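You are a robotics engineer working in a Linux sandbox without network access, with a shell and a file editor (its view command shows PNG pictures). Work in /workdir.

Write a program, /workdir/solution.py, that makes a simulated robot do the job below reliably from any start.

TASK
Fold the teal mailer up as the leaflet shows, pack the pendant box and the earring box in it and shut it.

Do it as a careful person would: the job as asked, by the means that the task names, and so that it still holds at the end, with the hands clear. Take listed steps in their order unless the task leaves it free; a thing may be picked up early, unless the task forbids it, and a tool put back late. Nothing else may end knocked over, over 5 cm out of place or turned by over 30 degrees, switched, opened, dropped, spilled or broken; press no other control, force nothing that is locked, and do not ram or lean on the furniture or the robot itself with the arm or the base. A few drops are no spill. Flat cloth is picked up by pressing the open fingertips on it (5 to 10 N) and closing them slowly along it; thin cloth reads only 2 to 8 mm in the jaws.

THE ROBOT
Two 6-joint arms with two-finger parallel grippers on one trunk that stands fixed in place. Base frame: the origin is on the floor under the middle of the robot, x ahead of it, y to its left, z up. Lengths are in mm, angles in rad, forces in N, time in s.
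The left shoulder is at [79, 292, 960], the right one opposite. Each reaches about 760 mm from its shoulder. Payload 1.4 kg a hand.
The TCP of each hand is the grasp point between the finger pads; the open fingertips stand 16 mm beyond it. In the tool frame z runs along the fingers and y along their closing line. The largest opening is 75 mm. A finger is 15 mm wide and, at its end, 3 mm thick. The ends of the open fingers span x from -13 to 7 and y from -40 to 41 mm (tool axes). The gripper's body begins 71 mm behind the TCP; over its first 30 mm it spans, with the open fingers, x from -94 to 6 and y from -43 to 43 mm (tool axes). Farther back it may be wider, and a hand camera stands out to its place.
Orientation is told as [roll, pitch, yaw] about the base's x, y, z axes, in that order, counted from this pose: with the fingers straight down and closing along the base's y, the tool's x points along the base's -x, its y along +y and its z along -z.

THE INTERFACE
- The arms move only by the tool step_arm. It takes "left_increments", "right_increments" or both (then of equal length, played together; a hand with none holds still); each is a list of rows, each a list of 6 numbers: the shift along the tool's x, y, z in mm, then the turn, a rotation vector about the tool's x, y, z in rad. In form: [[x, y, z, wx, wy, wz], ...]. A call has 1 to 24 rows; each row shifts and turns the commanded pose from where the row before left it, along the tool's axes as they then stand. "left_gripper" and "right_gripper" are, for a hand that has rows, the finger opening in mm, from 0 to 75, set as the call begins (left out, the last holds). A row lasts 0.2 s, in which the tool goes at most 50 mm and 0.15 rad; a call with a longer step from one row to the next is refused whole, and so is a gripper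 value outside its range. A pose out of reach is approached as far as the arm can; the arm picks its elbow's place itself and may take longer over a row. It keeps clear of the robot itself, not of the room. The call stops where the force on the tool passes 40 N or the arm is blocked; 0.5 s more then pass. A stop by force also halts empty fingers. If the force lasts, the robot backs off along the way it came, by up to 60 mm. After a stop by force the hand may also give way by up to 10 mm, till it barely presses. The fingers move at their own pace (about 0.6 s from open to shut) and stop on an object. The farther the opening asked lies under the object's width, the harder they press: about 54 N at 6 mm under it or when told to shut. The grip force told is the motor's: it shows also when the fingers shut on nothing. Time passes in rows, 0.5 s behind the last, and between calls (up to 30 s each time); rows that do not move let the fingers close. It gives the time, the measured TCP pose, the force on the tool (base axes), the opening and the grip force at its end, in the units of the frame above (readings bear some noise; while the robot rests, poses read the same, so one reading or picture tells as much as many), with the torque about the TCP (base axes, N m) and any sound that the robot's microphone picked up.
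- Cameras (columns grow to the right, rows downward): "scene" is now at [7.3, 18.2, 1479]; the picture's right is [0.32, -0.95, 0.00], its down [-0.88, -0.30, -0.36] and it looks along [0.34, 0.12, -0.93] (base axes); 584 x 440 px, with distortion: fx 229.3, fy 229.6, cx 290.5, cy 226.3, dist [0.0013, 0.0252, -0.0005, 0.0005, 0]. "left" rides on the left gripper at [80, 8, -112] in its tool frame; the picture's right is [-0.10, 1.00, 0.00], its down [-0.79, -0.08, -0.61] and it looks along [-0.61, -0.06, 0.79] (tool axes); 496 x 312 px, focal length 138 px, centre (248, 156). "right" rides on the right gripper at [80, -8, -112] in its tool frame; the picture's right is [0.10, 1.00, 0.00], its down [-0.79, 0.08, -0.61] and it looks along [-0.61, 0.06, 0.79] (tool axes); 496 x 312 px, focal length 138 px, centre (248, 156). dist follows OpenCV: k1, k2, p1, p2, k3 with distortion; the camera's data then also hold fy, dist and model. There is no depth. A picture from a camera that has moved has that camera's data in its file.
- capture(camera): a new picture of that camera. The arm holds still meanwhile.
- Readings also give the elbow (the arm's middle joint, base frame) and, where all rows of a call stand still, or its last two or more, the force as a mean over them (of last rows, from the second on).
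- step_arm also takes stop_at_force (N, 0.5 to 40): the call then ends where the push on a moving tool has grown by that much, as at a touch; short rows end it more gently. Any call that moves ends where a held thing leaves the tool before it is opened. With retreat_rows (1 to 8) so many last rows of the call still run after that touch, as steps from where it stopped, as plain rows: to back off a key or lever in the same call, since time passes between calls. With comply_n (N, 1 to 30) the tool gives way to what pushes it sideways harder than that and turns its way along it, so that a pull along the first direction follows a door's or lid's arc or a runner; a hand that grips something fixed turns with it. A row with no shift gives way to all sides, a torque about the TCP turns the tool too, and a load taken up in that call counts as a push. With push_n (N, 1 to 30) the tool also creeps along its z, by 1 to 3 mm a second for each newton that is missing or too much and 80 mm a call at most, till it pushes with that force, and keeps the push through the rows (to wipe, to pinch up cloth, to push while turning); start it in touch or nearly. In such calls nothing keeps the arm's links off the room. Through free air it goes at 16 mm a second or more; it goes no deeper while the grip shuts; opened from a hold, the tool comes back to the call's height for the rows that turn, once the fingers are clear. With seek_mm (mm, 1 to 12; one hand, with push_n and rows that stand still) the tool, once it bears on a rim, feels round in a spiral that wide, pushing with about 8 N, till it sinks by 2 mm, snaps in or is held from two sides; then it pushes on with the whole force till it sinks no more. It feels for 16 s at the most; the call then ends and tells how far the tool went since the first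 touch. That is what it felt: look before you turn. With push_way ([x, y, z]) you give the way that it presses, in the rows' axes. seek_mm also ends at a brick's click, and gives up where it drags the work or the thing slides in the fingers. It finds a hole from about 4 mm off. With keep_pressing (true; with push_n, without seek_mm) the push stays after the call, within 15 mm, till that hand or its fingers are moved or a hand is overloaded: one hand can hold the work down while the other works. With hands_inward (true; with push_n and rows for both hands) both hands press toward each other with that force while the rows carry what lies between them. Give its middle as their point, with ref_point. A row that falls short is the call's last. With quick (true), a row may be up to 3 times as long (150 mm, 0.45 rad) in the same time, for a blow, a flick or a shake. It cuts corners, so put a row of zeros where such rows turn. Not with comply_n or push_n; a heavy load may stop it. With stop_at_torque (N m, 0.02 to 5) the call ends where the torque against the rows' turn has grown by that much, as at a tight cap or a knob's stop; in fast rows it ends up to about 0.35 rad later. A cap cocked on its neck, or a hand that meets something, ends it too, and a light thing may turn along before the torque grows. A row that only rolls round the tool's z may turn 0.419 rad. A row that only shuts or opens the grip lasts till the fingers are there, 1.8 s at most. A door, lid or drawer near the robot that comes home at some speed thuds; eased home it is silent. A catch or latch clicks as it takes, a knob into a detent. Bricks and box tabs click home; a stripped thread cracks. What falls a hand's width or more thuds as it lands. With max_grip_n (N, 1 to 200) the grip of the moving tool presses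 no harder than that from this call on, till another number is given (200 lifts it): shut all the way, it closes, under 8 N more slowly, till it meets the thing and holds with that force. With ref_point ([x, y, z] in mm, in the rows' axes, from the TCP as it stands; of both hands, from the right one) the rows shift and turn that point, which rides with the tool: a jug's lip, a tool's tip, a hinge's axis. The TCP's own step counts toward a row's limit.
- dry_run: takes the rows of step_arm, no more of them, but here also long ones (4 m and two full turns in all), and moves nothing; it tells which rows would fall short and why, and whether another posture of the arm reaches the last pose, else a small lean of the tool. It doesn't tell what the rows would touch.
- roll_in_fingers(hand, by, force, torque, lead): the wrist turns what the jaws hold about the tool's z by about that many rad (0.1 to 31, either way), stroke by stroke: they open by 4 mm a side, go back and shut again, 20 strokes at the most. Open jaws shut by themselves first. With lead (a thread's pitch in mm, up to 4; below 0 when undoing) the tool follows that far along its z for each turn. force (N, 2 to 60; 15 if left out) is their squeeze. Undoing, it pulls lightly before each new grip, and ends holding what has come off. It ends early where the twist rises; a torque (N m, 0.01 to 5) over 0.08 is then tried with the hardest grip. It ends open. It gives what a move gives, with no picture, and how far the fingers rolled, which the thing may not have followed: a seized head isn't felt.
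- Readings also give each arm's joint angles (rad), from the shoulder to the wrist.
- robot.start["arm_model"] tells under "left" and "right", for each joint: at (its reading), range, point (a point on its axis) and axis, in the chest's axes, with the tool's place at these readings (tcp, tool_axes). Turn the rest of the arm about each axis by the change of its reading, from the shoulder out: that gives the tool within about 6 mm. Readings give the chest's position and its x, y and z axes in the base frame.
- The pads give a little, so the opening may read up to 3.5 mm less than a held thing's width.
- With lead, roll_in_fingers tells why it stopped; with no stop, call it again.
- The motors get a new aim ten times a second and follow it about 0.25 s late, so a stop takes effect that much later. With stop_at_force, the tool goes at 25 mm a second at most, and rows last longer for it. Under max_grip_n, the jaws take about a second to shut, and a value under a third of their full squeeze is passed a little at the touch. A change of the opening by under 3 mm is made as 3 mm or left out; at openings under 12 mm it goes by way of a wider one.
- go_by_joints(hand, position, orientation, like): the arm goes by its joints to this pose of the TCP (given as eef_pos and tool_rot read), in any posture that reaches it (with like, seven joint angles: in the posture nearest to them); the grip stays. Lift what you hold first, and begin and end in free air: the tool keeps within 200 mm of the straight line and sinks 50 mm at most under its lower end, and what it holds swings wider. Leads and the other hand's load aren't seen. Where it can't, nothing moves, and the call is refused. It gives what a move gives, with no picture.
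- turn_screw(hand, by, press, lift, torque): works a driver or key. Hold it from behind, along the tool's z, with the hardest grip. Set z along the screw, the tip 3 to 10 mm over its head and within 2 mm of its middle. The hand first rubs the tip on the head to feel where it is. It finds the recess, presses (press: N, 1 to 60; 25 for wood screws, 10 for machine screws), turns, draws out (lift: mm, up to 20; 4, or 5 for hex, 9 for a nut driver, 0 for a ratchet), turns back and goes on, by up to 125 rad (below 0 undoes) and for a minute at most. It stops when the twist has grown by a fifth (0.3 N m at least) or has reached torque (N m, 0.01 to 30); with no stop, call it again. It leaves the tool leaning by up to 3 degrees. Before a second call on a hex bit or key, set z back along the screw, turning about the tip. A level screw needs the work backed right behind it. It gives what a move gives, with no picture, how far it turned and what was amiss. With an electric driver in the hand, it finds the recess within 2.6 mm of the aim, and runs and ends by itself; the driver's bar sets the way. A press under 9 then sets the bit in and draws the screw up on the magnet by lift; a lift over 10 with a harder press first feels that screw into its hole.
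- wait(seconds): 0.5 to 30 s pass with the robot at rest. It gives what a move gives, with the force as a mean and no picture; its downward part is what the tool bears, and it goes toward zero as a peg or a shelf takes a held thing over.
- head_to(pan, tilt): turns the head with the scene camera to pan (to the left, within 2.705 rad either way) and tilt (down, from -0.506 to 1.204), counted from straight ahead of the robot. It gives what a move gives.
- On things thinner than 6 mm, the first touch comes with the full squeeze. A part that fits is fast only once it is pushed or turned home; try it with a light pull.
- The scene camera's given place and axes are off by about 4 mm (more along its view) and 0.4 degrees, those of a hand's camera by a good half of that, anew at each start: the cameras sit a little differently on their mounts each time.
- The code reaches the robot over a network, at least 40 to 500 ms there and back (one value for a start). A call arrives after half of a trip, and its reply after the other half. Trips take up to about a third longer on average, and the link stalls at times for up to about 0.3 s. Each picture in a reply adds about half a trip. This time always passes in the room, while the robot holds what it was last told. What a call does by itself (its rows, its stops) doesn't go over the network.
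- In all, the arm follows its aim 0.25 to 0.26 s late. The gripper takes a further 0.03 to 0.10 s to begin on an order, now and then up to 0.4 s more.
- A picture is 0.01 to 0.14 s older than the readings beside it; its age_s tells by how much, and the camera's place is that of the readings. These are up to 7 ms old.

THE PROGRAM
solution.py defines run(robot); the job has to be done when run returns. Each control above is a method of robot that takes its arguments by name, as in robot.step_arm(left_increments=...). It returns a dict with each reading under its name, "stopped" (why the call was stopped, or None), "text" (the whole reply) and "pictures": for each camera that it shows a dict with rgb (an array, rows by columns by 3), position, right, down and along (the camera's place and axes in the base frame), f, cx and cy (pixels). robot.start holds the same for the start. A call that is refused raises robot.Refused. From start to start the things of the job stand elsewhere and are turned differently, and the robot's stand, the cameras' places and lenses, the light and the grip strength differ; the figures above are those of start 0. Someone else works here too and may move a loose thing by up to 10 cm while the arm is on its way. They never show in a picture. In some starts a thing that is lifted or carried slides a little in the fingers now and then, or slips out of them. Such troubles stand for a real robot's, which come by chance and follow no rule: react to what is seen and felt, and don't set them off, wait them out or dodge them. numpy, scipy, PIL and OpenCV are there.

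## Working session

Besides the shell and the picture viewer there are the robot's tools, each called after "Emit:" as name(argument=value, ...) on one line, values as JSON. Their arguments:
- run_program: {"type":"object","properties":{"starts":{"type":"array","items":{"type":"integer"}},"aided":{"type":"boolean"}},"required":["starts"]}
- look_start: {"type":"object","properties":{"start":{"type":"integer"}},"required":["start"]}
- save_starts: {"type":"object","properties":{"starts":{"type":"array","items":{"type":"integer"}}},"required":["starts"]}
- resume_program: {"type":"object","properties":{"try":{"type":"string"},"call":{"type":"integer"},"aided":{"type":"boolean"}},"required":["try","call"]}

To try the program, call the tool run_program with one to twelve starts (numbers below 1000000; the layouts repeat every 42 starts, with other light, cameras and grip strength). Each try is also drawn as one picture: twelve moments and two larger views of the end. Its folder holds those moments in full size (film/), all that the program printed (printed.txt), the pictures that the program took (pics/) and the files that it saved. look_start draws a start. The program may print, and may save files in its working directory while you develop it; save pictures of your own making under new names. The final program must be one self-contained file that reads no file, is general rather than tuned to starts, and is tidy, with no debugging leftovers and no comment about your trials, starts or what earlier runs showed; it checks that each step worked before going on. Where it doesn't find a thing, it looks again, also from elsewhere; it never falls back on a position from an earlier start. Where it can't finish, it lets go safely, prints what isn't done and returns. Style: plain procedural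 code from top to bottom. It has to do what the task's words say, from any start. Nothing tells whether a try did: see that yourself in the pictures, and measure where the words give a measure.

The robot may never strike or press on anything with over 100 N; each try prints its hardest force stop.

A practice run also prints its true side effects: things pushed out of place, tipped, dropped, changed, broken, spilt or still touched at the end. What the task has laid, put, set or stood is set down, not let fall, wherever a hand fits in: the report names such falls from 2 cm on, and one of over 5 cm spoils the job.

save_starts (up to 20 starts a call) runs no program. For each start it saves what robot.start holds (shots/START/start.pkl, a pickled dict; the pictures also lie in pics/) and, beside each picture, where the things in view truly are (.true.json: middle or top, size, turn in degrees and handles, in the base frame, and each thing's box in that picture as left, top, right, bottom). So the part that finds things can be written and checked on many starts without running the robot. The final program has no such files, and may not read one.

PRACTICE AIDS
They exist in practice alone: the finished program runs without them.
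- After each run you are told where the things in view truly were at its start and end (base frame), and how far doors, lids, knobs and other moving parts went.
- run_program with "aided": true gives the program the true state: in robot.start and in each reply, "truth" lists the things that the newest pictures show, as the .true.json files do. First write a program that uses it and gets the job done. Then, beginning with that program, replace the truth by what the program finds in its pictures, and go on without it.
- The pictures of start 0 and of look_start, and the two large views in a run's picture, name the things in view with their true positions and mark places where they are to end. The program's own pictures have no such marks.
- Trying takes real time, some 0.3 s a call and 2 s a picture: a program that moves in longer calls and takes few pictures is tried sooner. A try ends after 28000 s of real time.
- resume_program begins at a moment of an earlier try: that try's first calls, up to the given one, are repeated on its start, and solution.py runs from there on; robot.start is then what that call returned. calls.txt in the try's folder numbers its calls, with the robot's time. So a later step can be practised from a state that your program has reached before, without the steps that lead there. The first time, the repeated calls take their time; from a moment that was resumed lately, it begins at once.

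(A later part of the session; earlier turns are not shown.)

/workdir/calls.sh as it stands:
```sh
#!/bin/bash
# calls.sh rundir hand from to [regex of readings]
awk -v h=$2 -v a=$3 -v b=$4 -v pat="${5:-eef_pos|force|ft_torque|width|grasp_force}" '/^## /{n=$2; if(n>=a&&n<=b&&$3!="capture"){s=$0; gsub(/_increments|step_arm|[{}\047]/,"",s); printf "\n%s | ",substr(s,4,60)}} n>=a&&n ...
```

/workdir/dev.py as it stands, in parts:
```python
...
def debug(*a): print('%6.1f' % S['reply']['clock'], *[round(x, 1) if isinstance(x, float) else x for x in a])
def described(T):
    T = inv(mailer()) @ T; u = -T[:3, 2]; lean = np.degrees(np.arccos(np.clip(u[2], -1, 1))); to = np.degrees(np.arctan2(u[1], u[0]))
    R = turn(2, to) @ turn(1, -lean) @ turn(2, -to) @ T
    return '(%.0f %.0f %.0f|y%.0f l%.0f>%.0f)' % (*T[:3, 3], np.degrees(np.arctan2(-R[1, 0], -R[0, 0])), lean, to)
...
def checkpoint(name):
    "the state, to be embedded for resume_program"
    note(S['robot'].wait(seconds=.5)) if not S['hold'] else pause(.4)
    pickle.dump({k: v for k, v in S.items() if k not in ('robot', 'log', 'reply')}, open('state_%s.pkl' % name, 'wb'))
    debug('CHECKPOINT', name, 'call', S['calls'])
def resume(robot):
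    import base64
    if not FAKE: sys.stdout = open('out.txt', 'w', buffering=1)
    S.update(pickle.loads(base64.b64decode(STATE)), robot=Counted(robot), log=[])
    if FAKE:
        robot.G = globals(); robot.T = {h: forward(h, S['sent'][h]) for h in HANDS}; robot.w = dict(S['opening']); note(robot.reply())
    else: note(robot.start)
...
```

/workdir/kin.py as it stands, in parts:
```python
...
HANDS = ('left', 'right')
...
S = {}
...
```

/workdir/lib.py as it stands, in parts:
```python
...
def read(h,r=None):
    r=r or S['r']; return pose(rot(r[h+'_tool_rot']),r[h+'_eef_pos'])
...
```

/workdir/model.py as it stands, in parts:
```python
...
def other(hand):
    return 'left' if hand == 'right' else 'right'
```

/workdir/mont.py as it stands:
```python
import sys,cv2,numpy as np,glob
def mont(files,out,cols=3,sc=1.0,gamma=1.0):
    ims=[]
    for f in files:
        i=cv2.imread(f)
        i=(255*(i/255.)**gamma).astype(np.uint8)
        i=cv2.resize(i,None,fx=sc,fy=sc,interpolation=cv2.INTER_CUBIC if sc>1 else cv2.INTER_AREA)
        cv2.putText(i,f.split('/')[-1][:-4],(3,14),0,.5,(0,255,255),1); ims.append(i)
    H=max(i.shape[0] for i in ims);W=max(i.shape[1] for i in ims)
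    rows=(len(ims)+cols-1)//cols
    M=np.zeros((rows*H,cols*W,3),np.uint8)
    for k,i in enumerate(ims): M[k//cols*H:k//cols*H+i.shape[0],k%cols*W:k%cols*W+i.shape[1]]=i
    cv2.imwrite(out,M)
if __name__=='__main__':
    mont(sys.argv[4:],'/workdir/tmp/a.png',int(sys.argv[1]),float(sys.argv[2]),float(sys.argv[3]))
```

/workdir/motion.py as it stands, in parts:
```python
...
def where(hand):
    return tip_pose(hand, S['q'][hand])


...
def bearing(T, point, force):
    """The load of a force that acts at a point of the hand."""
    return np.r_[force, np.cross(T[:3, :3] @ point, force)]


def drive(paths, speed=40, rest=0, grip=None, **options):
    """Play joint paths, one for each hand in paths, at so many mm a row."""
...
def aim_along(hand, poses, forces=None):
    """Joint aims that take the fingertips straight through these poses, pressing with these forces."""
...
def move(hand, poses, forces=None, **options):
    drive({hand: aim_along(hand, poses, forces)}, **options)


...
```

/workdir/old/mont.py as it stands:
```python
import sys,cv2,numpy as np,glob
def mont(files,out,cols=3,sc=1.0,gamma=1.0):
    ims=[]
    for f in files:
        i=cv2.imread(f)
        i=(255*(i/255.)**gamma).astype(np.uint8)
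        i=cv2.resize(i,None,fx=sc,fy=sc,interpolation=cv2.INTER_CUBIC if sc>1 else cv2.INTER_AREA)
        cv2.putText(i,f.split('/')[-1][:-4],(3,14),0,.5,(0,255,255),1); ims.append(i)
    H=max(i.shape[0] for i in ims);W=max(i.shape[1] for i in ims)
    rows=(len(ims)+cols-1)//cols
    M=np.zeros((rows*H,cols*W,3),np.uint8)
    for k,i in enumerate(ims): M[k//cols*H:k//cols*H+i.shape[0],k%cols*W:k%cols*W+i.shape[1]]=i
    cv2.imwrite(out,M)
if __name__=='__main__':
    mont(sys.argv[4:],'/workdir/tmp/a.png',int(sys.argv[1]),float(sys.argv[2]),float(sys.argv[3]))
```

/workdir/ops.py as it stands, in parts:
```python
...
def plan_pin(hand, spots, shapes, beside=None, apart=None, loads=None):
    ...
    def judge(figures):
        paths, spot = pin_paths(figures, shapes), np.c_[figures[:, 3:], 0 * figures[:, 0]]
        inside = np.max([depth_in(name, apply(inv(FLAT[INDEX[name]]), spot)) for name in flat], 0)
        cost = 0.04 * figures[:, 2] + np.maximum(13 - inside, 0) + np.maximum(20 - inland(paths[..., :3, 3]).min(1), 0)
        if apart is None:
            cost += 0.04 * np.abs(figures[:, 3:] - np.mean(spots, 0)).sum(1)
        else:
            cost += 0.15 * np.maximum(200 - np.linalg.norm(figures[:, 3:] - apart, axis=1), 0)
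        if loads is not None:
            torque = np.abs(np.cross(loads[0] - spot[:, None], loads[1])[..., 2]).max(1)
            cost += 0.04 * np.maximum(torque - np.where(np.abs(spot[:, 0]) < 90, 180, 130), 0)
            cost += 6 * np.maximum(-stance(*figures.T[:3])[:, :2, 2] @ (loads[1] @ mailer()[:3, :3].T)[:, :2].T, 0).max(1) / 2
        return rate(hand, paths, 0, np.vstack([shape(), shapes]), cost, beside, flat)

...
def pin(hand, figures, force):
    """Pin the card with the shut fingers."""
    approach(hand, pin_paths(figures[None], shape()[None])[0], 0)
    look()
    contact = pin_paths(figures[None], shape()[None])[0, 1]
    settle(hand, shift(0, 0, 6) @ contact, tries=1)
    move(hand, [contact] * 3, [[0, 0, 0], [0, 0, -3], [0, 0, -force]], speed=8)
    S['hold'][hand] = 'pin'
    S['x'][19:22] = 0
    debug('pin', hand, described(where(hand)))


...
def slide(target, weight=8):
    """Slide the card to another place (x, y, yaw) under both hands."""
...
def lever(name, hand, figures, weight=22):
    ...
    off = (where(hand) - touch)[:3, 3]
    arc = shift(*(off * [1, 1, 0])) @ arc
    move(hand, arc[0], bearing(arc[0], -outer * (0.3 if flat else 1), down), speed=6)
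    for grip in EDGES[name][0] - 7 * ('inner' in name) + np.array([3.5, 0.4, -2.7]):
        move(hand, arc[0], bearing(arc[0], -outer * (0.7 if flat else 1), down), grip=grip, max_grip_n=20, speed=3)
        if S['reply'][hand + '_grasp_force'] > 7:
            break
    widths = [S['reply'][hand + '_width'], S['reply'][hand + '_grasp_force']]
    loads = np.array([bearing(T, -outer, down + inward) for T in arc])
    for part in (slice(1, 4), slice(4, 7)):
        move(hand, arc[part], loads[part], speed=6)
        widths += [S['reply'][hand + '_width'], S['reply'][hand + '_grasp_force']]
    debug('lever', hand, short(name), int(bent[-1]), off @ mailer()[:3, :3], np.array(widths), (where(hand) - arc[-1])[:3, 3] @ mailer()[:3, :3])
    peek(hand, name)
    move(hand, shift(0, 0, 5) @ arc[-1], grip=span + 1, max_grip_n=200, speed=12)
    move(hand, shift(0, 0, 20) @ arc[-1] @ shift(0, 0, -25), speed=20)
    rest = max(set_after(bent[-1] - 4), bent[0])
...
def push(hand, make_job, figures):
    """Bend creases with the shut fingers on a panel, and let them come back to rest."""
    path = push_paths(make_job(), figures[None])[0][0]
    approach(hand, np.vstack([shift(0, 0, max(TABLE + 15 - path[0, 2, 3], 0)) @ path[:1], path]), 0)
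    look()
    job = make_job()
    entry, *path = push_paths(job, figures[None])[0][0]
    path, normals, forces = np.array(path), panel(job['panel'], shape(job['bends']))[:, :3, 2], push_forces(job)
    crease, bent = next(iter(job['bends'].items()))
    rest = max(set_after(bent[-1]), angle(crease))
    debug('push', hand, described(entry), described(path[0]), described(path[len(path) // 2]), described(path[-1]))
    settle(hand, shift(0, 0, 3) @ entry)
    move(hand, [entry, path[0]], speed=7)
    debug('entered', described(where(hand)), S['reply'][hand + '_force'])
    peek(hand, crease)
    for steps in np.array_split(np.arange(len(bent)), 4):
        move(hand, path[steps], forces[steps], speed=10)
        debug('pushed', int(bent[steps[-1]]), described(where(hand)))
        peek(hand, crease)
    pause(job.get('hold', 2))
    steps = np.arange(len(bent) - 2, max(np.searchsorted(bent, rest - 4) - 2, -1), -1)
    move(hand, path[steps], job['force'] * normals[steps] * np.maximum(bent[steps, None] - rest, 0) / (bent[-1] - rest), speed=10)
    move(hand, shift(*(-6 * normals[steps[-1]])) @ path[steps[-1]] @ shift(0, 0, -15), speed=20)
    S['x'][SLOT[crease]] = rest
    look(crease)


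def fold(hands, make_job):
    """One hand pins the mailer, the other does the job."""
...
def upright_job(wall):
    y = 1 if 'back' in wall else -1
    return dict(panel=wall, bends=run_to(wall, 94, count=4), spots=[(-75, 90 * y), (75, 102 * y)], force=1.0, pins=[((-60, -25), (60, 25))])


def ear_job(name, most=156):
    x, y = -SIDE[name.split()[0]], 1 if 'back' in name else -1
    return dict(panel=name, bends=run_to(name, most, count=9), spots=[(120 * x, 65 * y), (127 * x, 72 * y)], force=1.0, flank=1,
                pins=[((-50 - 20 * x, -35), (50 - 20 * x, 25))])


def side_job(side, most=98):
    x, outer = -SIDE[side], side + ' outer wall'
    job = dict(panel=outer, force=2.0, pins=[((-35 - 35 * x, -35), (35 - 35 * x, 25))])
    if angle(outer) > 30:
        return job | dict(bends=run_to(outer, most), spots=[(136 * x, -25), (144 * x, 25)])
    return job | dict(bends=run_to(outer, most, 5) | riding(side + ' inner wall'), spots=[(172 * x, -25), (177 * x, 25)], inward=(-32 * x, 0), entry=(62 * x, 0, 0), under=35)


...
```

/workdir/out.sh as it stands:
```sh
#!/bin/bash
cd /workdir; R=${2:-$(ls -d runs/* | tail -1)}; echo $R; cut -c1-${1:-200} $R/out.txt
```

Emit:
resume_program(try="059_start57", call=157, aided=true)

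```text
start 57: the program ran to its end; ended at 295 s after 41 calls; force stops 1, the hardest at 40 N; side effects: parcel is still touched; picture: runs/064_start57/film.png
truly, at the start (base frame, mm): teal mailer middle [446.0, 45.0, 741.0], turned -75.0 degrees; pendant box middle [646.0, -106.0, 762.0], turned -159.0 degrees; teal mailer inside top [450.0, 46.0, 743.0], turned -75.0 degrees; earring box middle [674.0, -192.0, 761.0], turned -159.0 degrees; teal mailer left front ear middle [339.0, 133.0, 741.0], turned to -0.0 degrees (shut 90.0, open 0.0); teal mailer front wall middle [366.0, 24.0, 741.0], turned to 0.0 degrees (shut 90.0, open 0.0); teal mailer left outer wall middle [415.0, 166.0, 741.0], turned to -0.0 degrees (shut 90.0, open 0.0); teal mailer left wall top middle [406.0, 200.0, 741.0], turned to -0.0 degrees (shut 90.0, open 0.0); teal mailer left inner wall middle [398.0, 233.0, 741.0], turned to -0.0 degrees (shut 90.0, open 0.0); teal mailer left back ear middle [497.0, 175.0, 741.0], turned to 0.0 degrees (shut 90.0, open 0.0); teal mailer right front ear middle [396.0, -84.0, 741.0], turned to -0.0 degrees (shut 90.0, open 0.0); teal mailer back wall middle [527.0, 66.0, 741.0], turned to -0.0 degrees (shut 90.0, open 0.0); teal mailer right outer wall middle [478.0, -76.0, 741.0], turned to -0.0 degrees (shut 90.0, open 0.0); teal mailer left lid wing middle [579.0, 188.0, 741.0], turned to 0.0 degrees (shut 90.0, open 0.0); teal mailer right wall top middle [487.0, -110.0, 741.0], turned to -0.0 degrees (shut 90.0, open 0.0); teal mailer right back ear middle [554.0, -43.0, 741.0], turned to 0.0 degrees (shut 90.0, open 0.0)
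truly, at the end (base frame, mm): teal mailer middle [438.0, 94.0, 741.0], turned -69.0 degrees; pendant box middle [646.0, -106.0, 762.0], turned -159.0 degrees; teal mailer inside top [442.0, 95.0, 743.0], turned -69.0 degrees; earring box middle [674.0, -192.0, 761.0], turned -159.0 degrees; teal mailer front wall middle [384.0, 74.0, 772.0], turned to 78.6 degrees (shut 90.0, open 0.0); teal mailer back wall middle [516.0, 124.0, 742.0], turned to 0.1 degrees (shut 90.0, open 0.0); teal mailer right front ear middle [424.0, -32.0, 771.0], turned to -1.0 degrees (shut 90.0, open 0.0); teal mailer right outer wall middle [482.0, -23.0, 742.0], turned to 0.7 degrees (shut 90.0, open 0.0); teal mailer right back ear middle [554.0, 18.0, 742.0], turned to 0.7 degrees (shut 90.0, open 0.0); teal mailer right wall top middle [495.0, -55.0, 742.0], turned to -0.0 degrees (shut 90.0, open 0.0); teal mailer left front ear middle [344.0, 179.0, 771.0], turned to -1.0 degrees (shut 90.0, open 0.0); teal mailer left outer wall middle [394.0, 211.0, 742.0], turned to 0.0 degrees (shut 90.0, open 0.0); teal mailer left back ear middle [474.0, 228.0, 742.0], turned to 0.4 degrees (shut 90.0, open 0.0); teal mailer right inner wall middle [506.0, -86.0, 750.0], turned to 13.2 degrees (shut 90.0, open 0.0); teal mailer lid middle [592.0, 152.0, 742.0], turned to -0.1 degrees (shut 90.0, open 0.0); teal mailer left wall top middle [381.0, 244.0, 742.0], turned to 0.4 degrees (shut 90.0, open 0.0)
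truly, parts that move: teal mailer left front ear turns from 90 (shut) to 0 (open) degrees: -0 at the start, -14.9 to 0.1 on the way, -1 at the end; teal mailer front wall turns from 90 (shut) to 0 (open) degrees: 0 at the start, 0 to 142.1 on the way, 78.6 at the end; teal mailer left outer wall turns from 90 (shut) to 0 (open) degrees: -0 at the start, -0 to 0.6 on the way, 0 at the end; teal mailer left wall top turns from 90 (shut) to 0 (open) degrees: -0 at the start, -0 to 0.5 on the way, 0.4 at the end; teal mailer left inner wall turns from 90 (shut) to 0 (open) degrees: -0 at the start, -0 to 16.1 on the way, 16 at the end; teal mailer left back ear turns from 90 (shut) to 0 (open) degrees: 0 at the start, 0 to 0.4 on the way, 0.4 at the end; teal mailer right front ear turns from 90 (shut) to 0 (open) degrees: -0 at the start, -14.9 to -0 on the way, -1 at the end; teal mailer back wall turns from 90 (shut) to 0 (open) degrees: -0 at the start, -0 to 2.2 on the way, 0.1 at the end
```

```bash
cd /workdir && ./out.sh 200 | grep -v 'entered\|pushed'
```

```text
runs/064_start57
 209.6 plan left front wall push -40.0 pin -40.4
 209.6 plan right front wall push 11.8 pin 10.0
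 234.0   look 184/195 bw 0 at 434,94,742,-71 t0  
 238.6 pin left (-34 23 -0|y90 l27>176)
 247.6 push right (57 -129 11|y174 l33>-58) (57 -112 7|y174 l33>-58) (57 -55 52|y162 l40>-46) (57 -9 29|y168 l50>-31)
         peek fw 34
         peek fw 77 at 438,95,741,-69 t0
         peek fw 105
         peek fw 140 lfe -9 rfe -9
 264.1   look 207/225 fw 79 lfe -1 rfe -1  
 264.1 plan left lid push 10.9 pin -7.1
 294.5 stopped: stopped in row 14 (right hand): the force on the tool passed its limit at 40 N (the readings are from after the stop); the commanded pose is now the measured one []
Traceback (most recent call last):
  File "solution.py", line 1406, in run
    try: job(robot)
         ~~~^^^^^^^
  File "solution.py", line 1415, in job
    fold(['left'], scoop_job)
    ~~~~^^^^^^^^^^^^^^^^^^^^^
  File "solution.py", line 1192, in fold
    pin(other(hand), holder, 23)
    ~~~^^^^^^^^^^^^^^^^^^^^^^^^^
  File "solution.py", line 940, in pin
    move(hand, [contact] * 3, [[0, 0, 0], [0, 0, -3], [0, 0, -force]], speed=8)
    ~~~~^^^^^^^^^^^^^^^^^^^^^^^^^^^^^^^^^^^^^^^^^^^^^^^^^^^^^^^^^^^^^^^^^^^^^^^
  File "solution.py", line 434, in move
    drive({hand: aim_along(hand, poses, forces)}, **options)
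    ~~~~~^^^^^^^^^^^^^^^^^^^^^^^^^^^^^^^^^^^^^^^^^^^^^^^^^^^
  File "solution.py", line 397, in drive
    raise Trouble('a hand met something' if reply['stopped'] else 'a pose was out of reach')
<run_path>.Trouble: a hand met something
 294.5 END real 119 cpu 38
```

```bash
cd /workdir && ./out.sh 200 | grep 'entered\|pushed'; ./calls.sh 064_start57 right 190 198; ./calls.sh 064_start57 left 160 166; cd runs/064_start57; python3 /workdir/mont.py 2 1 0.8 $(ls film/* | tail -1) $(ls pics/*right.png | tail -1)
```

```text
 251.8 entered (57 -113 5|y174 l33>-57) [-2.4, -2.0, 1.9]
 253.6 pushed 44 (58 -102 28|y167 l34>-53)
 255.3 pushed 90 (59 -61 50|y161 l39>-45)
 256.7 pushed 121 (59 -35 43|y163 l43>-38)
 258.1 pushed 152 (57 -21 27|y167 l49>-28)

190  left_gripper: 0.0, left: 11  | [365.0, 16.2, 822.9] [1.2, 1.1, -1.0] [0.02, -0.05, 0.02] 0.0 43.1 
191  right_gripper: 0.0, right: 24  | [404.2, 79.4, 831.2] [-1.3, -2.3, 0.2] [-0.03, 0.07, 0.07] 0.0 43.8 
192  right_gripper: 0.0, right: 3  | [421.9, 86.8, 796.1] [-1.6, -2.5, 0.5] [-0.02, 0.03, 0.04] 0.0 43.3 
196  right: 2  | [433.0, 87.5, 777.1] [-2.0, -2.7, 0.3] [0.01, -0.03, -0.02] 0.0 42.7 
197  right: 1  | [433.4, 88.7, 778.0] [-1.9, -3.4, 2.0] [-0.01, 0.01, -0.02] 0.0 43.6 
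198  right: 14  | [428.4, 88.7, 770.9] [1.5, -0.1, 4.3] [0.0, 0.02, 0.0] 0.0 0.0 stopped in row 14 (right hand): the force on the tool passed its limit at 40 N (the readings are fro 

162  left: 2  | [440.9, 137.1, 762.0] [0.6, 0.3, 1.7] [-0.02, 0.0, -0.04] 0.0 38.8 
163  left: 1  | [443.9, 136.4, 759.3] [-2.6, 0.6, 1.9] [-0.01, 0.01, -0.06] 0.0 38.6 
164  left: 7  | [443.6, 141.0, 749.3] [-3.0, 0.2, 24.2] [-0.25, -0.18, -0.02] 0.0 39.0 
165  right_gripper: 0.0, right: 18  | [443.8, 141.3, 749.3] [-2.0, 0.8, 24.1] [-0.22, -0.19, 0.04] 0.0 38.4 
```

View /workdir/tmp/a.png

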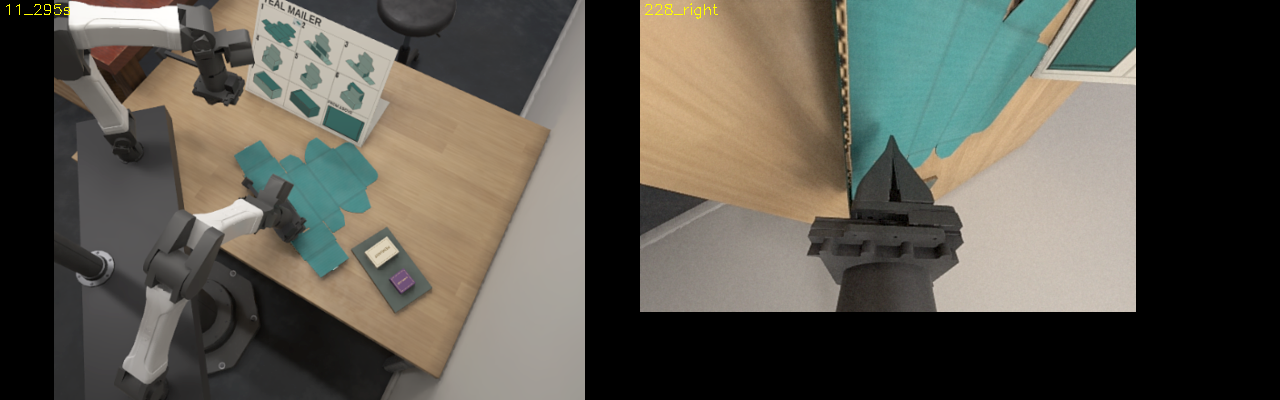

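```bash
cd /workdir && python3 - <<'E'
s=open('ops.py').read()
s=s.replace("""    move(hand, [contact] * 3, [[0, 0, 0], [0, 0, -3], [0, 0, -force]], speed=8)
""","""    asked = min(force, 10)
    move(hand, [contact] * 3, [[0, 0, 0], [0, 0, -3], [0, 0, -asked]], speed=8)
    for _ in range(3):
        felt = S['reply'][hand + '_force']
        if felt[2] > force - 3 or np.linalg.norm(felt) > force + 3:
            break
        asked += 0.85 * (force - felt[2])
        move(hand, contact, [0, 0, -asked], speed=8)
""")
s=s.replace("debug('pin', hand, described(where(hand)))","debug('pin', hand, described(where(hand)), asked, S['reply'][hand + '_force'])")
open('ops.py','w').write(s)
E
cat > x2.py <<'E'
from dev import *
def job(robot):
    resume(robot); S['x'][:3] = 436, 100, -71; S['x'][19:22] = 0; S['x'][3] = 15
    fold(['right'], front_job)
    checkpoint('d')
    slide((402, 50, -76))
    checkpoint('e')
    fold(['left'], scoop_job)
    fold(['left'], back_job)
    checkpoint('f')
    for n in ('left back ear', 'left front ear'): fold(['left'], lambda: ear_job(n))
    for n in ('right back ear', 'right front ear'): fold(['right'], lambda: ear_job(n))
    checkpoint('g')
    fold(['left'], lambda: side_job('left'))
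    checkpoint('h')
    for n in ('back wall', 'front wall'): fold(HANDS, lambda: upright_job(n))
    checkpoint('i')
E
./mk.sh kin.py model.py motion.py vision.py ops.py dev.py state.py x2.py && python3 -u fake.py 15 | grep -v 'pushed\|entered' | cut -c1-150
```

```text
   0.0 plan right front wall push 11.4 pin 6.3
  12.2 pin left (-40 22 5|y80 l50>170) 68.7 [0, 0, 0]
  16.3 push right (58 -128 14|y167 l35>-71) (58 -111 7|y167 l35>-71) (58 -54 52|y175 l46>-51) (58 -8 27|y168 l26>-79)
  32.7 CHECKPOINT d call 174
  32.7 slide [402.  50. -76.] [419.   75.  -73.5] -4.6 14.8 14.8
  49.4 pin right (135 -18 3|y17 l0>57) 28.4 [0, 0, 0]
  57.6 pin left (-121 33 3|y76 l0>-126) 28.4 [0, 0, 0]
  64.8 CHECKPOINT e call 196
  64.8 plan left lid push 12.2 pin -9.5
  86.0 pin right (40 5 5|y179 l32>-78) 68.7 [0, 0, 0]
  89.7 push left (-150 170 6|y86 l62>-180) (-98 170 6|y86 l62>-180) (-98 109 105|y49 l68>-174) (-98 21 116|y29 l78>-169)
 107.2 plan left lid push 9.8 pin 7.7
 126.9 pin right (127 -16 6|y40 l32>-8) 68.7 [0, 0, 0]
 131.0 push left (-66 116 70|y116 l73>166) (-66 105 76|y116 l73>166) (-66 25 89|y107 l59>168) (-66 -26 50|y116 l56>167)
 148.2 CHECKPOINT f call 234
 148.2 plan left left back ear push 10.5 pin 13.0
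 165.2 pin right (23 -4 5|y166 l17>-34) 68.7 [0, 0, 0]
 168.7 push left (-124 72 16|y38 l58>166) (-124 60 17|y38 l58>166) (-101 20 20|y88 l60>-167) (-60 35 19|y123 l66>-142)
 184.6 plan left left front ear push 5.6 pin 10.2
 204.9 pin right (63 -6 6|y9 l31>2) 68.7 [0, 0, 0]
 210.4 push left (-126 -72 19|y166 l27>-153) (-126 -60 20|y166 l27>-153) (-103 -19 23|y135 l38>-139) (-60 -32 22|y130 l46>-170)
 224.9 plan right right back ear push 9.7 pin 7.3
 247.1 pin left (-52 -7 5|y31 l20>-132) 68.7 [0, 0, 0]
 251.2 push right (126 76 20|y73 l59>-9) (126 64 21|y73 l59>-9) (103 20 25|y41 l49>-25) (59 35 24|y39 l53>-41)
 264.9 plan right right front ear push 11.3 pin 12.0
 276.9 pin left (-24 -5 6|y15 l26>-163) 68.7 [0, 0, 0]
 280.0 push right (120 -69 16|y9 l35>-73) (120 -57 17|y9 l35>-73) (103 -25 19|y7 l30>-41) (65 -34 19|y47 l42>5)
 297.0 CHECKPOINT g call 310
 297.0 plan left left outer wall push 7.5 pin 12.9
 316.9 pin right (54 -4 6|y95 l25>-104) 68.7 [0, 0, 0]
 320.6 push left (-239 3 5|y98 l61>-175) (-177 3 5|y98 l61>-175) (-132 3 54|y109 l49>-161) (-92 3 53|y126 l36>-119)
 338.6 CHECKPOINT h call 330
 338.6 plan left back wall push 11.6 pin 9.6
 338.6 plan right back wall push -13.6 pin 3.4
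 354.4 pin right (27 -2 5|y167 l21>-53) 68.7 [0, 0, 0]
 357.7 push left (-69 75 46|y86 l55>159) (-69 63 47|y86 l55>159) (-69 58 48|y92 l66>160) (-69 55 49|y98 l58>156)
 370.8 plan left front wall push 14.4 pin -25.0
 370.8 plan right front wall push 13.9 pin -0.3
 394.7 pin left (-32 14 7|y48 l43>-141) 68.7 [0, 0, 0]
 399.8 push right (33 -71 43|y-165 l48>-43) (33 -59 43|y-165 l48>-43) (33 -56 44|y-154 l46>-33) (33 -55 44|y-151 l54>-26)
 413.4 CHECKPOINT i call 368
 413.4 END real 123 cpu 123
calls 210 cpu 124
```

```bash
cd /workdir && sed -i 's/        asked += 0.85 \* (force - felt\[2\])/        asked = min(asked + 0.85 * (force - felt[2]), 1.3 * force)/' ops.py && ./mk.sh kin.py model.py motion.py vision.py ops.py dev.py state.py x2.py
```

```text
(no output)
```

Emit:
resume_program(try="059_start57", call=157, aided=true)

```text
start 57: the program ran to its end; ended at 268 s after 41 calls; force stops 1, the hardest at 46 N; side effects: parcel is still touched; parcel front is still touched; picture: runs/065_start57/film.png
truly, at the start (base frame, mm): teal mailer middle [446.0, 45.0, 741.0], turned -75.0 degrees; pendant box middle [646.0, -106.0, 762.0], turned -159.0 degrees; teal mailer inside top [450.0, 46.0, 743.0], turned -75.0 degrees; earring box middle [674.0, -192.0, 761.0], turned -159.0 degrees; teal mailer left front ear middle [339.0, 133.0, 741.0], turned to -0.0 degrees (shut 90.0, open 0.0); teal mailer front wall middle [366.0, 24.0, 741.0], turned to 0.0 degrees (shut 90.0, open 0.0); teal mailer left outer wall middle [415.0, 166.0, 741.0], turned to -0.0 degrees (shut 90.0, open 0.0); teal mailer left wall top middle [406.0, 200.0, 741.0], turned to -0.0 degrees (shut 90.0, open 0.0); teal mailer left inner wall middle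 [398.0, 233.0, 741.0], turned to -0.0 degrees (shut 90.0, open 0.0); teal mailer left back ear middle [497.0, 175.0, 741.0], turned to 0.0 degrees (shut 90.0, open 0.0); teal mailer right front ear middle [396.0, -84.0, 741.0], turned to -0.0 degrees (shut 90.0, open 0.0); teal mailer back wall middle [527.0, 66.0, 741.0], turned to -0.0 degrees (shut 90.0, open 0.0); teal mailer right outer wall middle [478.0, -76.0, 741.0], turned to -0.0 degrees (shut 90.0, open 0.0); teal mailer left lid wing middle [579.0, 188.0, 741.0], turned to 0.0 degrees (shut 90.0, open 0.0); teal mailer right wall top middle [487.0, -110.0, 741.0], turned to -0.0 degrees (shut 90.0, open 0.0); teal mailer right back ear middle [554.0, -43.0, 741.0], turned to 0.0 degrees (shut 90.0, open 0.0)
truly, at the end (base frame, mm): teal mailer middle [448.0, 113.0, 758.0], turned -45.0 degrees; pendant box middle [646.0, -106.0, 762.0], turned -159.0 degrees; teal mailer inside top [451.0, 115.0, 759.0], turned -45.0 degrees; earring box middle [674.0, -192.0, 761.0], turned -159.0 degrees; teal mailer right front ear middle [505.0, 8.0, 766.0], turned to -6.7 degrees (shut 90.0, open 0.0); teal mailer right outer wall middle [535.0, 24.0, 743.0], turned to 5.1 degrees (shut 90.0, open 0.0); teal mailer back wall middle [507.0, 171.0, 758.0], turned to 1.0 degrees (shut 90.0, open 0.0); teal mailer front wall middle [428.0, 89.0, 781.0], turned to 131.9 degrees (shut 90.0, open 0.0); teal mailer right wall top middle [559.0, 0.0, 742.0], turned to 2.0 degrees (shut 90.0, open 0.0); teal mailer left outer wall middle [361.0, 201.0, 775.0], turned to -0.2 degrees (shut 90.0, open 0.0); teal mailer left back ear middle [428.0, 249.0, 774.0], turned to 0.5 degrees (shut 90.0, open 0.0); teal mailer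 left front ear middle [349.0, 168.0, 796.0], turned to -1.0 degrees (shut 90.0, open 0.0); teal mailer right inner wall middle [583.0, -24.0, 748.0], turned to 13.8 degrees (shut 90.0, open 0.0); teal mailer left wall top middle [337.0, 226.0, 780.0], turned to 0.4 degrees (shut 90.0, open 0.0); teal mailer lid middle [565.0, 228.0, 761.0], turned to 1.1 degrees (shut 90.0, open 0.0); teal mailer left lid wing middle [493.0, 300.0, 782.0], turned to 18.1 degrees (shut 90.0, open 0.0)
truly, parts that move: teal mailer left front ear turns from 90 (shut) to 0 (open) degrees: -0 at the start, -1 to 0.1 on the way, -1 at the end; teal mailer front wall turns from 90 (shut) to 0 (open) degrees: 0 at the start, 0 to 134.8 on the way, 131.9 at the end; teal mailer left outer wall turns from 90 (shut) to 0 (open) degrees: -0 at the start, -0.2 to 0.6 on the way, -0.2 at the end; teal mailer left wall top turns from 90 (shut) to 0 (open) degrees: -0 at the start, -0 to 0.5 on the way, 0.4 at the end; teal mailer left inner wall turns from 90 (shut) to 0 (open) degrees: -0 at the start, -0 to 16.1 on the way, 16 at the end; teal mailer left back ear turns from 90 (shut) to 0 (open) degrees: 0 at the start, 0 to 0.6 on the way, 0.5 at the end; teal mailer right front ear turns from 90 (shut) to 0 (open) degrees: -0 at the start, -6.8 to -0 on the way, -6.7 at the end; teal mailer back wall turns from 90 (shut) to 0 (open) degrees: -0 at the start, -0 to 3.4 on the way, 1 at the end
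```

```bash
cd /workdir && ./out.sh 160 | grep -v 'entered\|pushed\|push [lr]' | tail -n +9
```

```text
 250.8   look 170/200 fw 75  
 253.1 CHECKPOINT d call 190
 253.1 slide [402.  50. -76.] [420.6  75.3 -70.6] 5.3 14.6 14.8
 262.5   look 73/215 fw 78 bw 3 l 3 row 2 at 448,110,762,-46 t8 off [-7.4 26.4 -3.7] WRONG lbe 58(0) llw 52(18) row -3(2)
 268.1 stopped: stopped in row 1 (right hand): the force on the tool passed its limit at 46 N (the readings are from after the stop); the commanded pose is now 
Traceback (most recent call last):
  File "solution.py", line 1413, in run
    try: job(robot)
         ~~~^^^^^^^
  File "solution.py", line 1423, in job
    slide((402, 50, -76))
    ~~~~~^^^^^^^^^^^^^^^^
  File "solution.py", line 979, in slide
    pin('right', right, weight)
    ~~~^^^^^^^^^^^^^^^^^^^^^^^^
  File "solution.py", line 939, in pin
    settle(hand, shift(0, 0, 6) @ contact, tries=1)
    ~~~~~~^^^^^^^^^^^^^^^^^^^^^^^^^^^^^^^^^^^^^^^^^
  File "solution.py", line 443, in settle
    move(hand, goal)
    ~~~~^^^^^^^^^^^^
  File "solution.py", line 434, in move
    drive({hand: aim_along(hand, poses, forces)}, **options)
    ~~~~~^^^^^^^^^^^^^^^^^^^^^^^^^^^^^^^^^^^^^^^^^^^^^^^^^^^
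  File "solution.py", line 397, in drive
    raise Trouble('a hand met something' if reply['stopped'] else 'a pose was out of reach')
<run_path>.Trouble: a hand met something
 268.1 END real 86 cpu 17
```

```bash
cd /workdir && ./out.sh 160 | head -14; ./calls.sh 065_start57 right 184 194;./calls.sh 065_start57 left 189 194 eef_pos; cd runs/065_start57; python3 /workdir/mont.py 3 1 0.8 $(ls film/* | tail -4) $(ls pics/*right.png | tail -2)
```

```text
runs/065_start57
 209.6 plan right front wall push 11.4 pin 6.3
 219.1   look 161/170 bw 0 at 432,94,742,-71 t0  
 225.3 pin left (-42 24 -1|y79 l48>171) 21.1 [-1.2, 0.6, 23.5]
 233.9 push right (58 -129 9|y174 l31>-66) (58 -112 6|y174 l31>-66) (59 -54 52|y173 l51>-64) (59 -8 27|y162 l46>-87)
 238.3 entered (57 -113 7|y174 l31>-65) [-1.9, -2.4, 1.8]
 240.2 pushed 44 (59 -101 30|y175 l42>-60)
         peek fw 34
 241.8 pushed 90 (65 -63 43|y172 l48>-65)
         peek fw 60 at 444,95,741,-65 t0
 243.2 pushed 121 (58 -35 41|y169 l48>-71)
         peek fw 94
 244.8 pushed 152 (54 -13 27|y163 l45>-85)
         peek fw 135

184  left: 11, right: 11  | [419.7, 54.1, 794.1] [-5.0, -2.0, 4.1] [0.06, 0.0, 0.09] 0.0 44.0 
185  right: 8  | [369.6, 25.7, 815.0] [1.1, 0.9, -2.1] [0.01, -0.03, -0.02] 0.0 43.6 
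186  right: 1  | [355.1, 14.3, 821.7] [1.8, 1.1, -1.6] [0.01, -0.02, 0.01] 0.0 44.0 
190  left: 3, right: 3  | [354.7, 13.6, 822.0] [0.9, 1.5, -1.7] [-0.01, 0.03, 0.04] 0.0 43.7 
191  left: 3  | [354.5, 13.5, 822.1] [1.1, 0.2, -1.4] [-0.01, 0.02, 0.04] 0.0 44.1 
192  left: 2  | [354.5, 13.5, 822.1] [2.0, 1.6, -1.2] [0.01, 0.01, 0.02] 0.0 43.7 
193  right_gripper: 0.0, right: 14  | [479.5, -23.6, 796.7] [-2.6, -2.7, 1.4] [0.02, -0.06, -0.01] 0.0 44.0 

190  left: 3, right: 3  | [448.8, 151.9, 743.4] 
191  left: 3  | [447.7, 146.3, 750.9] 
192  left: 2  | [441.7, 162.5, 772.6] 
193  right_gripper: 0.0, right: 14  | [440.4, 162.7, 773.2] 
```

View /workdir/tmp/a.png

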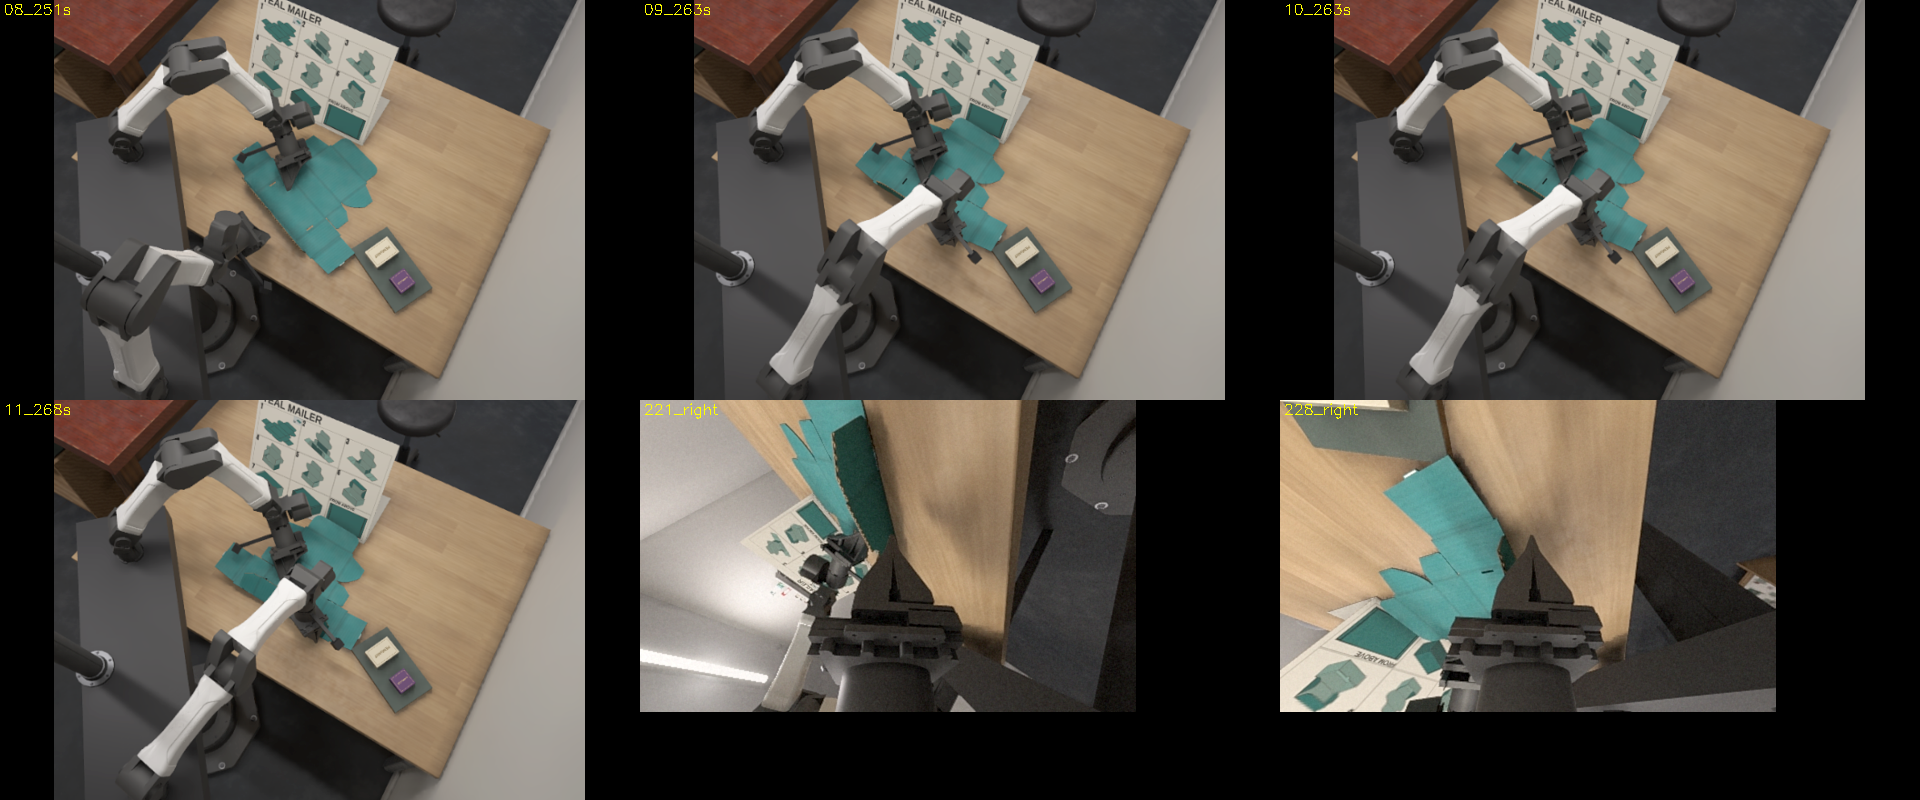

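```bash
cd /workdir/runs/065_start57; ls pics/*left.png | tail -4; python3 - <<'E'
import cv2,glob,numpy as np
f=sorted(glob.glob('pics/*left.png'))
ims=[cv2.imread(x) for x in (f[-4],f[-2],f[-1])]
ims=[cv2.resize(i[85:175,205:325],None,fx=5,fy=5,interpolation=cv2.INTER_CUBIC) for i in ims]
cv2.imwrite('/workdir/tmp/a.png',(255*(np.hstack(ims)/255)**.7).astype(np.uint8))
E
cd /workdir; ./calls.sh 065_start57 left 176 192 'eef_pos|force|tool_rot'
```

```text
pics/190_left.png
pics/200_left.png
pics/220_left.png
pics/227_left.png

176  right: 5  | [442.4, 150.6, 744.1] [-0.811, 0.029, 0.146] [-2.0, 1.3, 23.5] 
178  right: 4  | [448.6, 151.9, 743.4] [-0.806, 0.002, 0.154] [-1.1, -0.6, 22.1] 
180  right: 3  | [448.7, 151.9, 743.3] [-0.806, -0.002, 0.152] [-1.7, 0.2, 23.6] 
182  right: 4  | [448.8, 151.9, 743.3] [-0.806, -0.002, 0.152] [-0.9, 0.1, 23.7] 
184  left: 11, right: 11  | [448.8, 151.9, 743.3] [-0.806, -0.002, 0.152] [-1.2, 1.3, 23.8] 
185  right: 8  | [448.7, 151.9, 743.4] [-0.806, -0.002, 0.152] [-2.1, 2.1, 26.0] 
186  right: 1  | [448.8, 151.9, 743.4] [-0.806, -0.002, 0.152] [-1.7, 1.1, 25.0] 
190  left: 3, right: 3  | [448.8, 151.9, 743.4] [-0.806, -0.002, 0.152] [-1.0, 0.6, 25.0] 
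191  left: 3  | [447.7, 146.3, 750.9] [-0.841, 0.026, 0.143] [0.6, 0.4, 1.7] 
192  left: 2  | [441.7, 162.5, 772.6] [-0.843, 0.028, 0.138] [1.1, -1.1, -1.8] 
```

View /workdir/tmp/a.png

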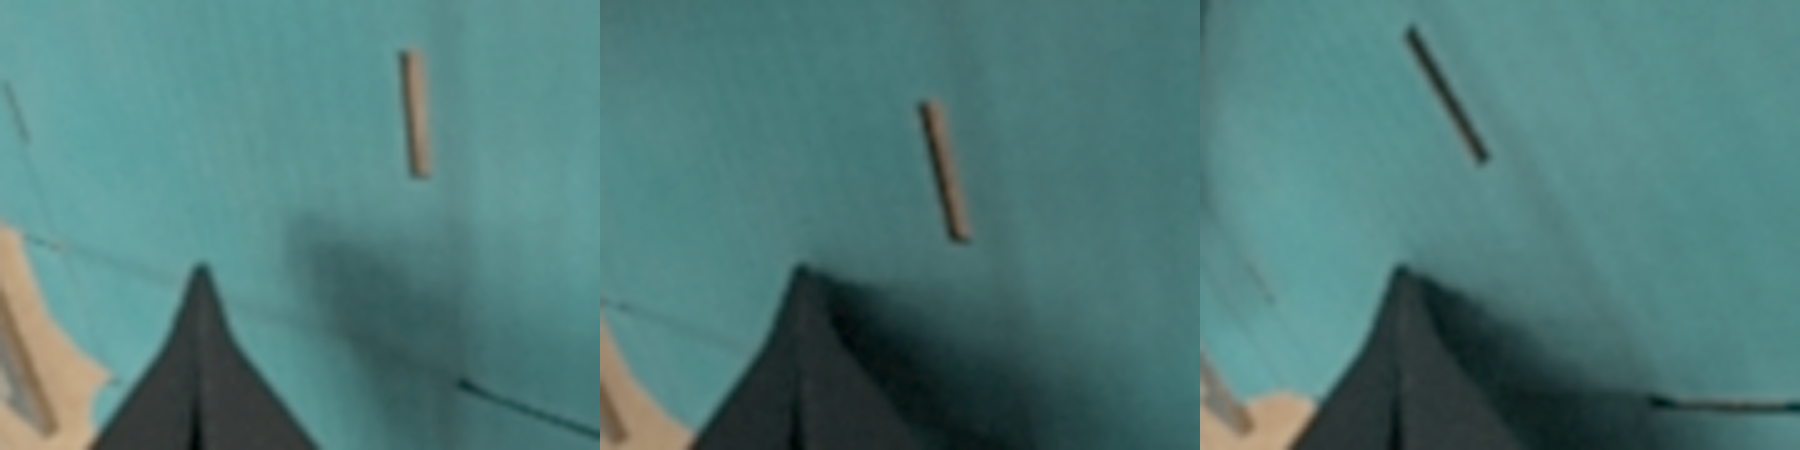

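```bash
cd /workdir && python3 - <<'E'
s=open('ops.py').read()
s=s.replace("""        cost = 0.04 * figures[:, 2] + np.maximum(13 - inside, 0)""","""        sideways = np.degrees(np.arcsin(np.abs(paths[:, 0, 2, 1])))  # the thin side of a fingertip digs into the card
        cost = 0.04 * figures[:, 2] + 0.8 * np.maximum(sideways - 24, 0) + np.maximum(13 - inside, 0)""")
s=s.replace("""    pin(other(hand), holder, 23)
    push(hand,""","""    pin(other(hand), holder, np.clip(12 * make_job()['force'], 14, 22))
    push(hand,""")
s=s.replace("""    for steps in np.array_split(np.arange(len(bent)), 4):
        move(hand, path[steps], forces[steps], speed=10)
""","""    held, weight = S['goal'][other(hand)]
    for steps in np.array_split(np.arange(len(bent)), 4):
        braced = weight[:3] - forces[steps] * [0.8, 0.8, 0]
        drive({hand: aim_along(hand, path[steps], forces[steps]), other(hand): aim_along(other(hand), [held] * len(steps), braced)}, speed=10)
""")
s=s.replace("""    move(hand, path[steps], job['force'] * normals[steps] * np.maximum(bent[steps, None] - rest, 0) / (bent[-1] - rest), speed=10)
""","""    easing = job['force'] * normals[steps] * np.maximum(bent[steps, None] - rest, 0) / (bent[-1] - rest)
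    drive({hand: aim_along(hand, path[steps], easing), other(hand): aim_along(other(hand), held, weight)}, speed=10)
""")
s=s.replace("loads = np.array([bearing(T, -outer, down + inward) for T in arc])","loads = np.array([bearing(T, -outer, share * down + inward) for T, share in zip(arc, (1, 1, 1, 1, 0.9, 0.75, 0.6))])")
open('ops.py','w').write(s)
E
./mk.sh kin.py model.py motion.py vision.py ops.py dev.py state.py x2.py && timeout 60 python3 -u fake.py 15 | grep -v 'pushed\|entered' | cut -c1-150
```

```text
   0.0 plan right front wall push 11.5 pin 5.8
   9.6 pin left (-52 19 5|y90 l26>161) 28.6 [0, 0, 0]
  13.5 push right (55 -128 14|y169 l34>-68) (55 -111 7|y169 l34>-68) (55 -54 52|y163 l44>-71) (55 -9 29|y157 l60>-73)
  29.1 CHECKPOINT d call 174
  29.1 slide [402.  50. -76.] [419.   75.  -73.5] -4.6 14.7 14.8
  39.1 pin right (141 -24 3|y173 l0>35) 10.4 [0, 0, 0]
  46.3 pin left (-130 -10 3|y133 l0>46) 10.4 [0, 0, 0]
  53.3 CHECKPOINT e call 195
  53.3 plan left lid push 12.1 pin -16.3
  65.8 pin right (19 2 5|y-173 l25>-104) 20.3 [0, 0, 0]
  69.5 push left (-150 175 6|y83 l62>-178) (-98 175 6|y83 l62>-178) (-98 111 109|y55 l72>-173) (-98 20 121|y54 l82>-170)
  87.4 plan left lid push 9.4 pin 8.0
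 102.3 pin right (129 -10 6|y32 l28>-11) 20.3 [0, 0, 0]
 106.0 push left (-66 115 69|y116 l73>166) (-66 105 75|y116 l73>166) (-66 25 89|y103 l67>170) (-66 -25 51|y99 l43>-180)
 123.8 CHECKPOINT f call 232
 123.8 plan left left back ear push 10.6 pin 11.0
 138.7 pin right (31 -12 6|y167 l34>-10) 18.2 [0, 0, 0]
 142.8 push left (-126 73 18|y38 l53>171) (-126 61 20|y38 l53>171) (-101 19 23|y82 l63>-169) (-59 35 22|y130 l63>-140)
```

Emit:
resume_program(try="059_start57", call=157, aided=true)

```text
start 57: the program ran to its end; ended at 340 s after 92 calls; force stops 0; side effects: parcel is still touched; picture: runs/066_start57/film.png
truly, at the start (base frame, mm): teal mailer middle [446.0, 45.0, 741.0], turned -75.0 degrees; pendant box middle [646.0, -106.0, 762.0], turned -159.0 degrees; teal mailer inside top [450.0, 46.0, 743.0], turned -75.0 degrees; earring box middle [674.0, -192.0, 761.0], turned -159.0 degrees; teal mailer left front ear middle [339.0, 133.0, 741.0], turned to -0.0 degrees (shut 90.0, open 0.0); teal mailer front wall middle [366.0, 24.0, 741.0], turned to 0.0 degrees (shut 90.0, open 0.0); teal mailer left outer wall middle [415.0, 166.0, 741.0], turned to -0.0 degrees (shut 90.0, open 0.0); teal mailer left wall top middle [406.0, 200.0, 741.0], turned to -0.0 degrees (shut 90.0, open 0.0); teal mailer left inner wall middle [398.0, 233.0, 741.0], turned to -0.0 degrees (shut 90.0, open 0.0); teal mailer left back ear middle [497.0, 175.0, 741.0], turned to 0.0 degrees (shut 90.0, open 0.0); teal mailer right front ear middle [396.0, -84.0, 741.0], turned to -0.0 degrees (shut 90.0, open 0.0); teal mailer back wall middle [527.0, 66.0, 741.0], turned to -0.0 degrees (shut 90.0, open 0.0); teal mailer right outer wall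 middle [478.0, -76.0, 741.0], turned to -0.0 degrees (shut 90.0, open 0.0); teal mailer left lid wing middle [579.0, 188.0, 741.0], turned to 0.0 degrees (shut 90.0, open 0.0); teal mailer right wall top middle [487.0, -110.0, 741.0], turned to -0.0 degrees (shut 90.0, open 0.0); teal mailer right back ear middle [554.0, -43.0, 741.0], turned to 0.0 degrees (shut 90.0, open 0.0)
truly, at the end (base frame, mm): teal mailer middle [407.0, 42.0, 741.0], turned -77.0 degrees; pendant box middle [646.0, -106.0, 762.0], turned -159.0 degrees; teal mailer inside top [411.0, 43.0, 743.0], turned -77.0 degrees; earring box middle [674.0, -192.0, 761.0], turned -159.0 degrees; teal mailer front wall middle [346.0, 29.0, 771.0], turned to 70.1 degrees (shut 90.0, open 0.0); teal mailer left lid wing middle [545.0, 177.0, 755.0], turned to 30.4 degrees (shut 90.0, open 0.0); teal mailer left back ear middle [462.0, 170.0, 742.0], turned to 0.4 degrees (shut 90.0, open 0.0); teal mailer back wall middle [488.0, 60.0, 742.0], turned to 1.1 degrees (shut 90.0, open 0.0); teal mailer left outer wall middle [379.0, 164.0, 741.0], turned to 0.0 degrees (shut 90.0, open 0.0); teal mailer right front ear middle [370.0, -81.0, 770.0], turned to -1.3 degrees (shut 90.0, open 0.0); teal mailer right outer wall middle [434.0, -80.0, 741.0], turned to 0.0 degrees (shut 90.0, open 0.0); teal mailer left wall top middle [372.0, 198.0, 742.0], turned to 0.5 degrees (shut 90.0, open 0.0); teal mailer right back ear middle [511.0, -50.0, 742.0], turned to 0.7 degrees (shut 90.0, open 0.0); teal mailer lid middle [567.0, 78.0, 743.0], turned to -0.6 degrees (shut 90.0, open 0.0); teal mailer left inner wall middle [365.0, 230.0, 750.0], turned to 16.0 degrees (shut 90.0, open 0.0); teal mailer right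 wall top middle [441.0, -114.0, 742.0], turned to 0.2 degrees (shut 90.0, open 0.0)
truly, parts that move: teal mailer left front ear turns from 90 (shut) to 0 (open) degrees: -0 at the start, -1.7 to 0.1 on the way, -1.3 at the end; teal mailer front wall turns from 90 (shut) to 0 (open) degrees: 0 at the start, 0 to 135.3 on the way, 70.1 at the end; teal mailer left outer wall turns from 90 (shut) to 0 (open) degrees: -0 at the start, -0 to 0.6 on the way, 0 at the end; teal mailer left wall top turns from 90 (shut) to 0 (open) degrees: -0 at the start, -0 to 0.5 on the way, 0.5 at the end; teal mailer left inner wall turns from 90 (shut) to 0 (open) degrees: -0 at the start, -0 to 16.1 on the way, 16 at the end; teal mailer left back ear turns from 90 (shut) to 0 (open) degrees: 0 at the start, 0 to 0.4 on the way, 0.4 at the end; teal mailer right front ear turns from 90 (shut) to 0 (open) degrees: -0 at the start, -1.7 to -0 on the way, -1.3 at the end; teal mailer back wall turns from 90 (shut) to 0 (open) degrees: -0 at the start, -0 to 7.7 on the way, 1.1 at the end
```

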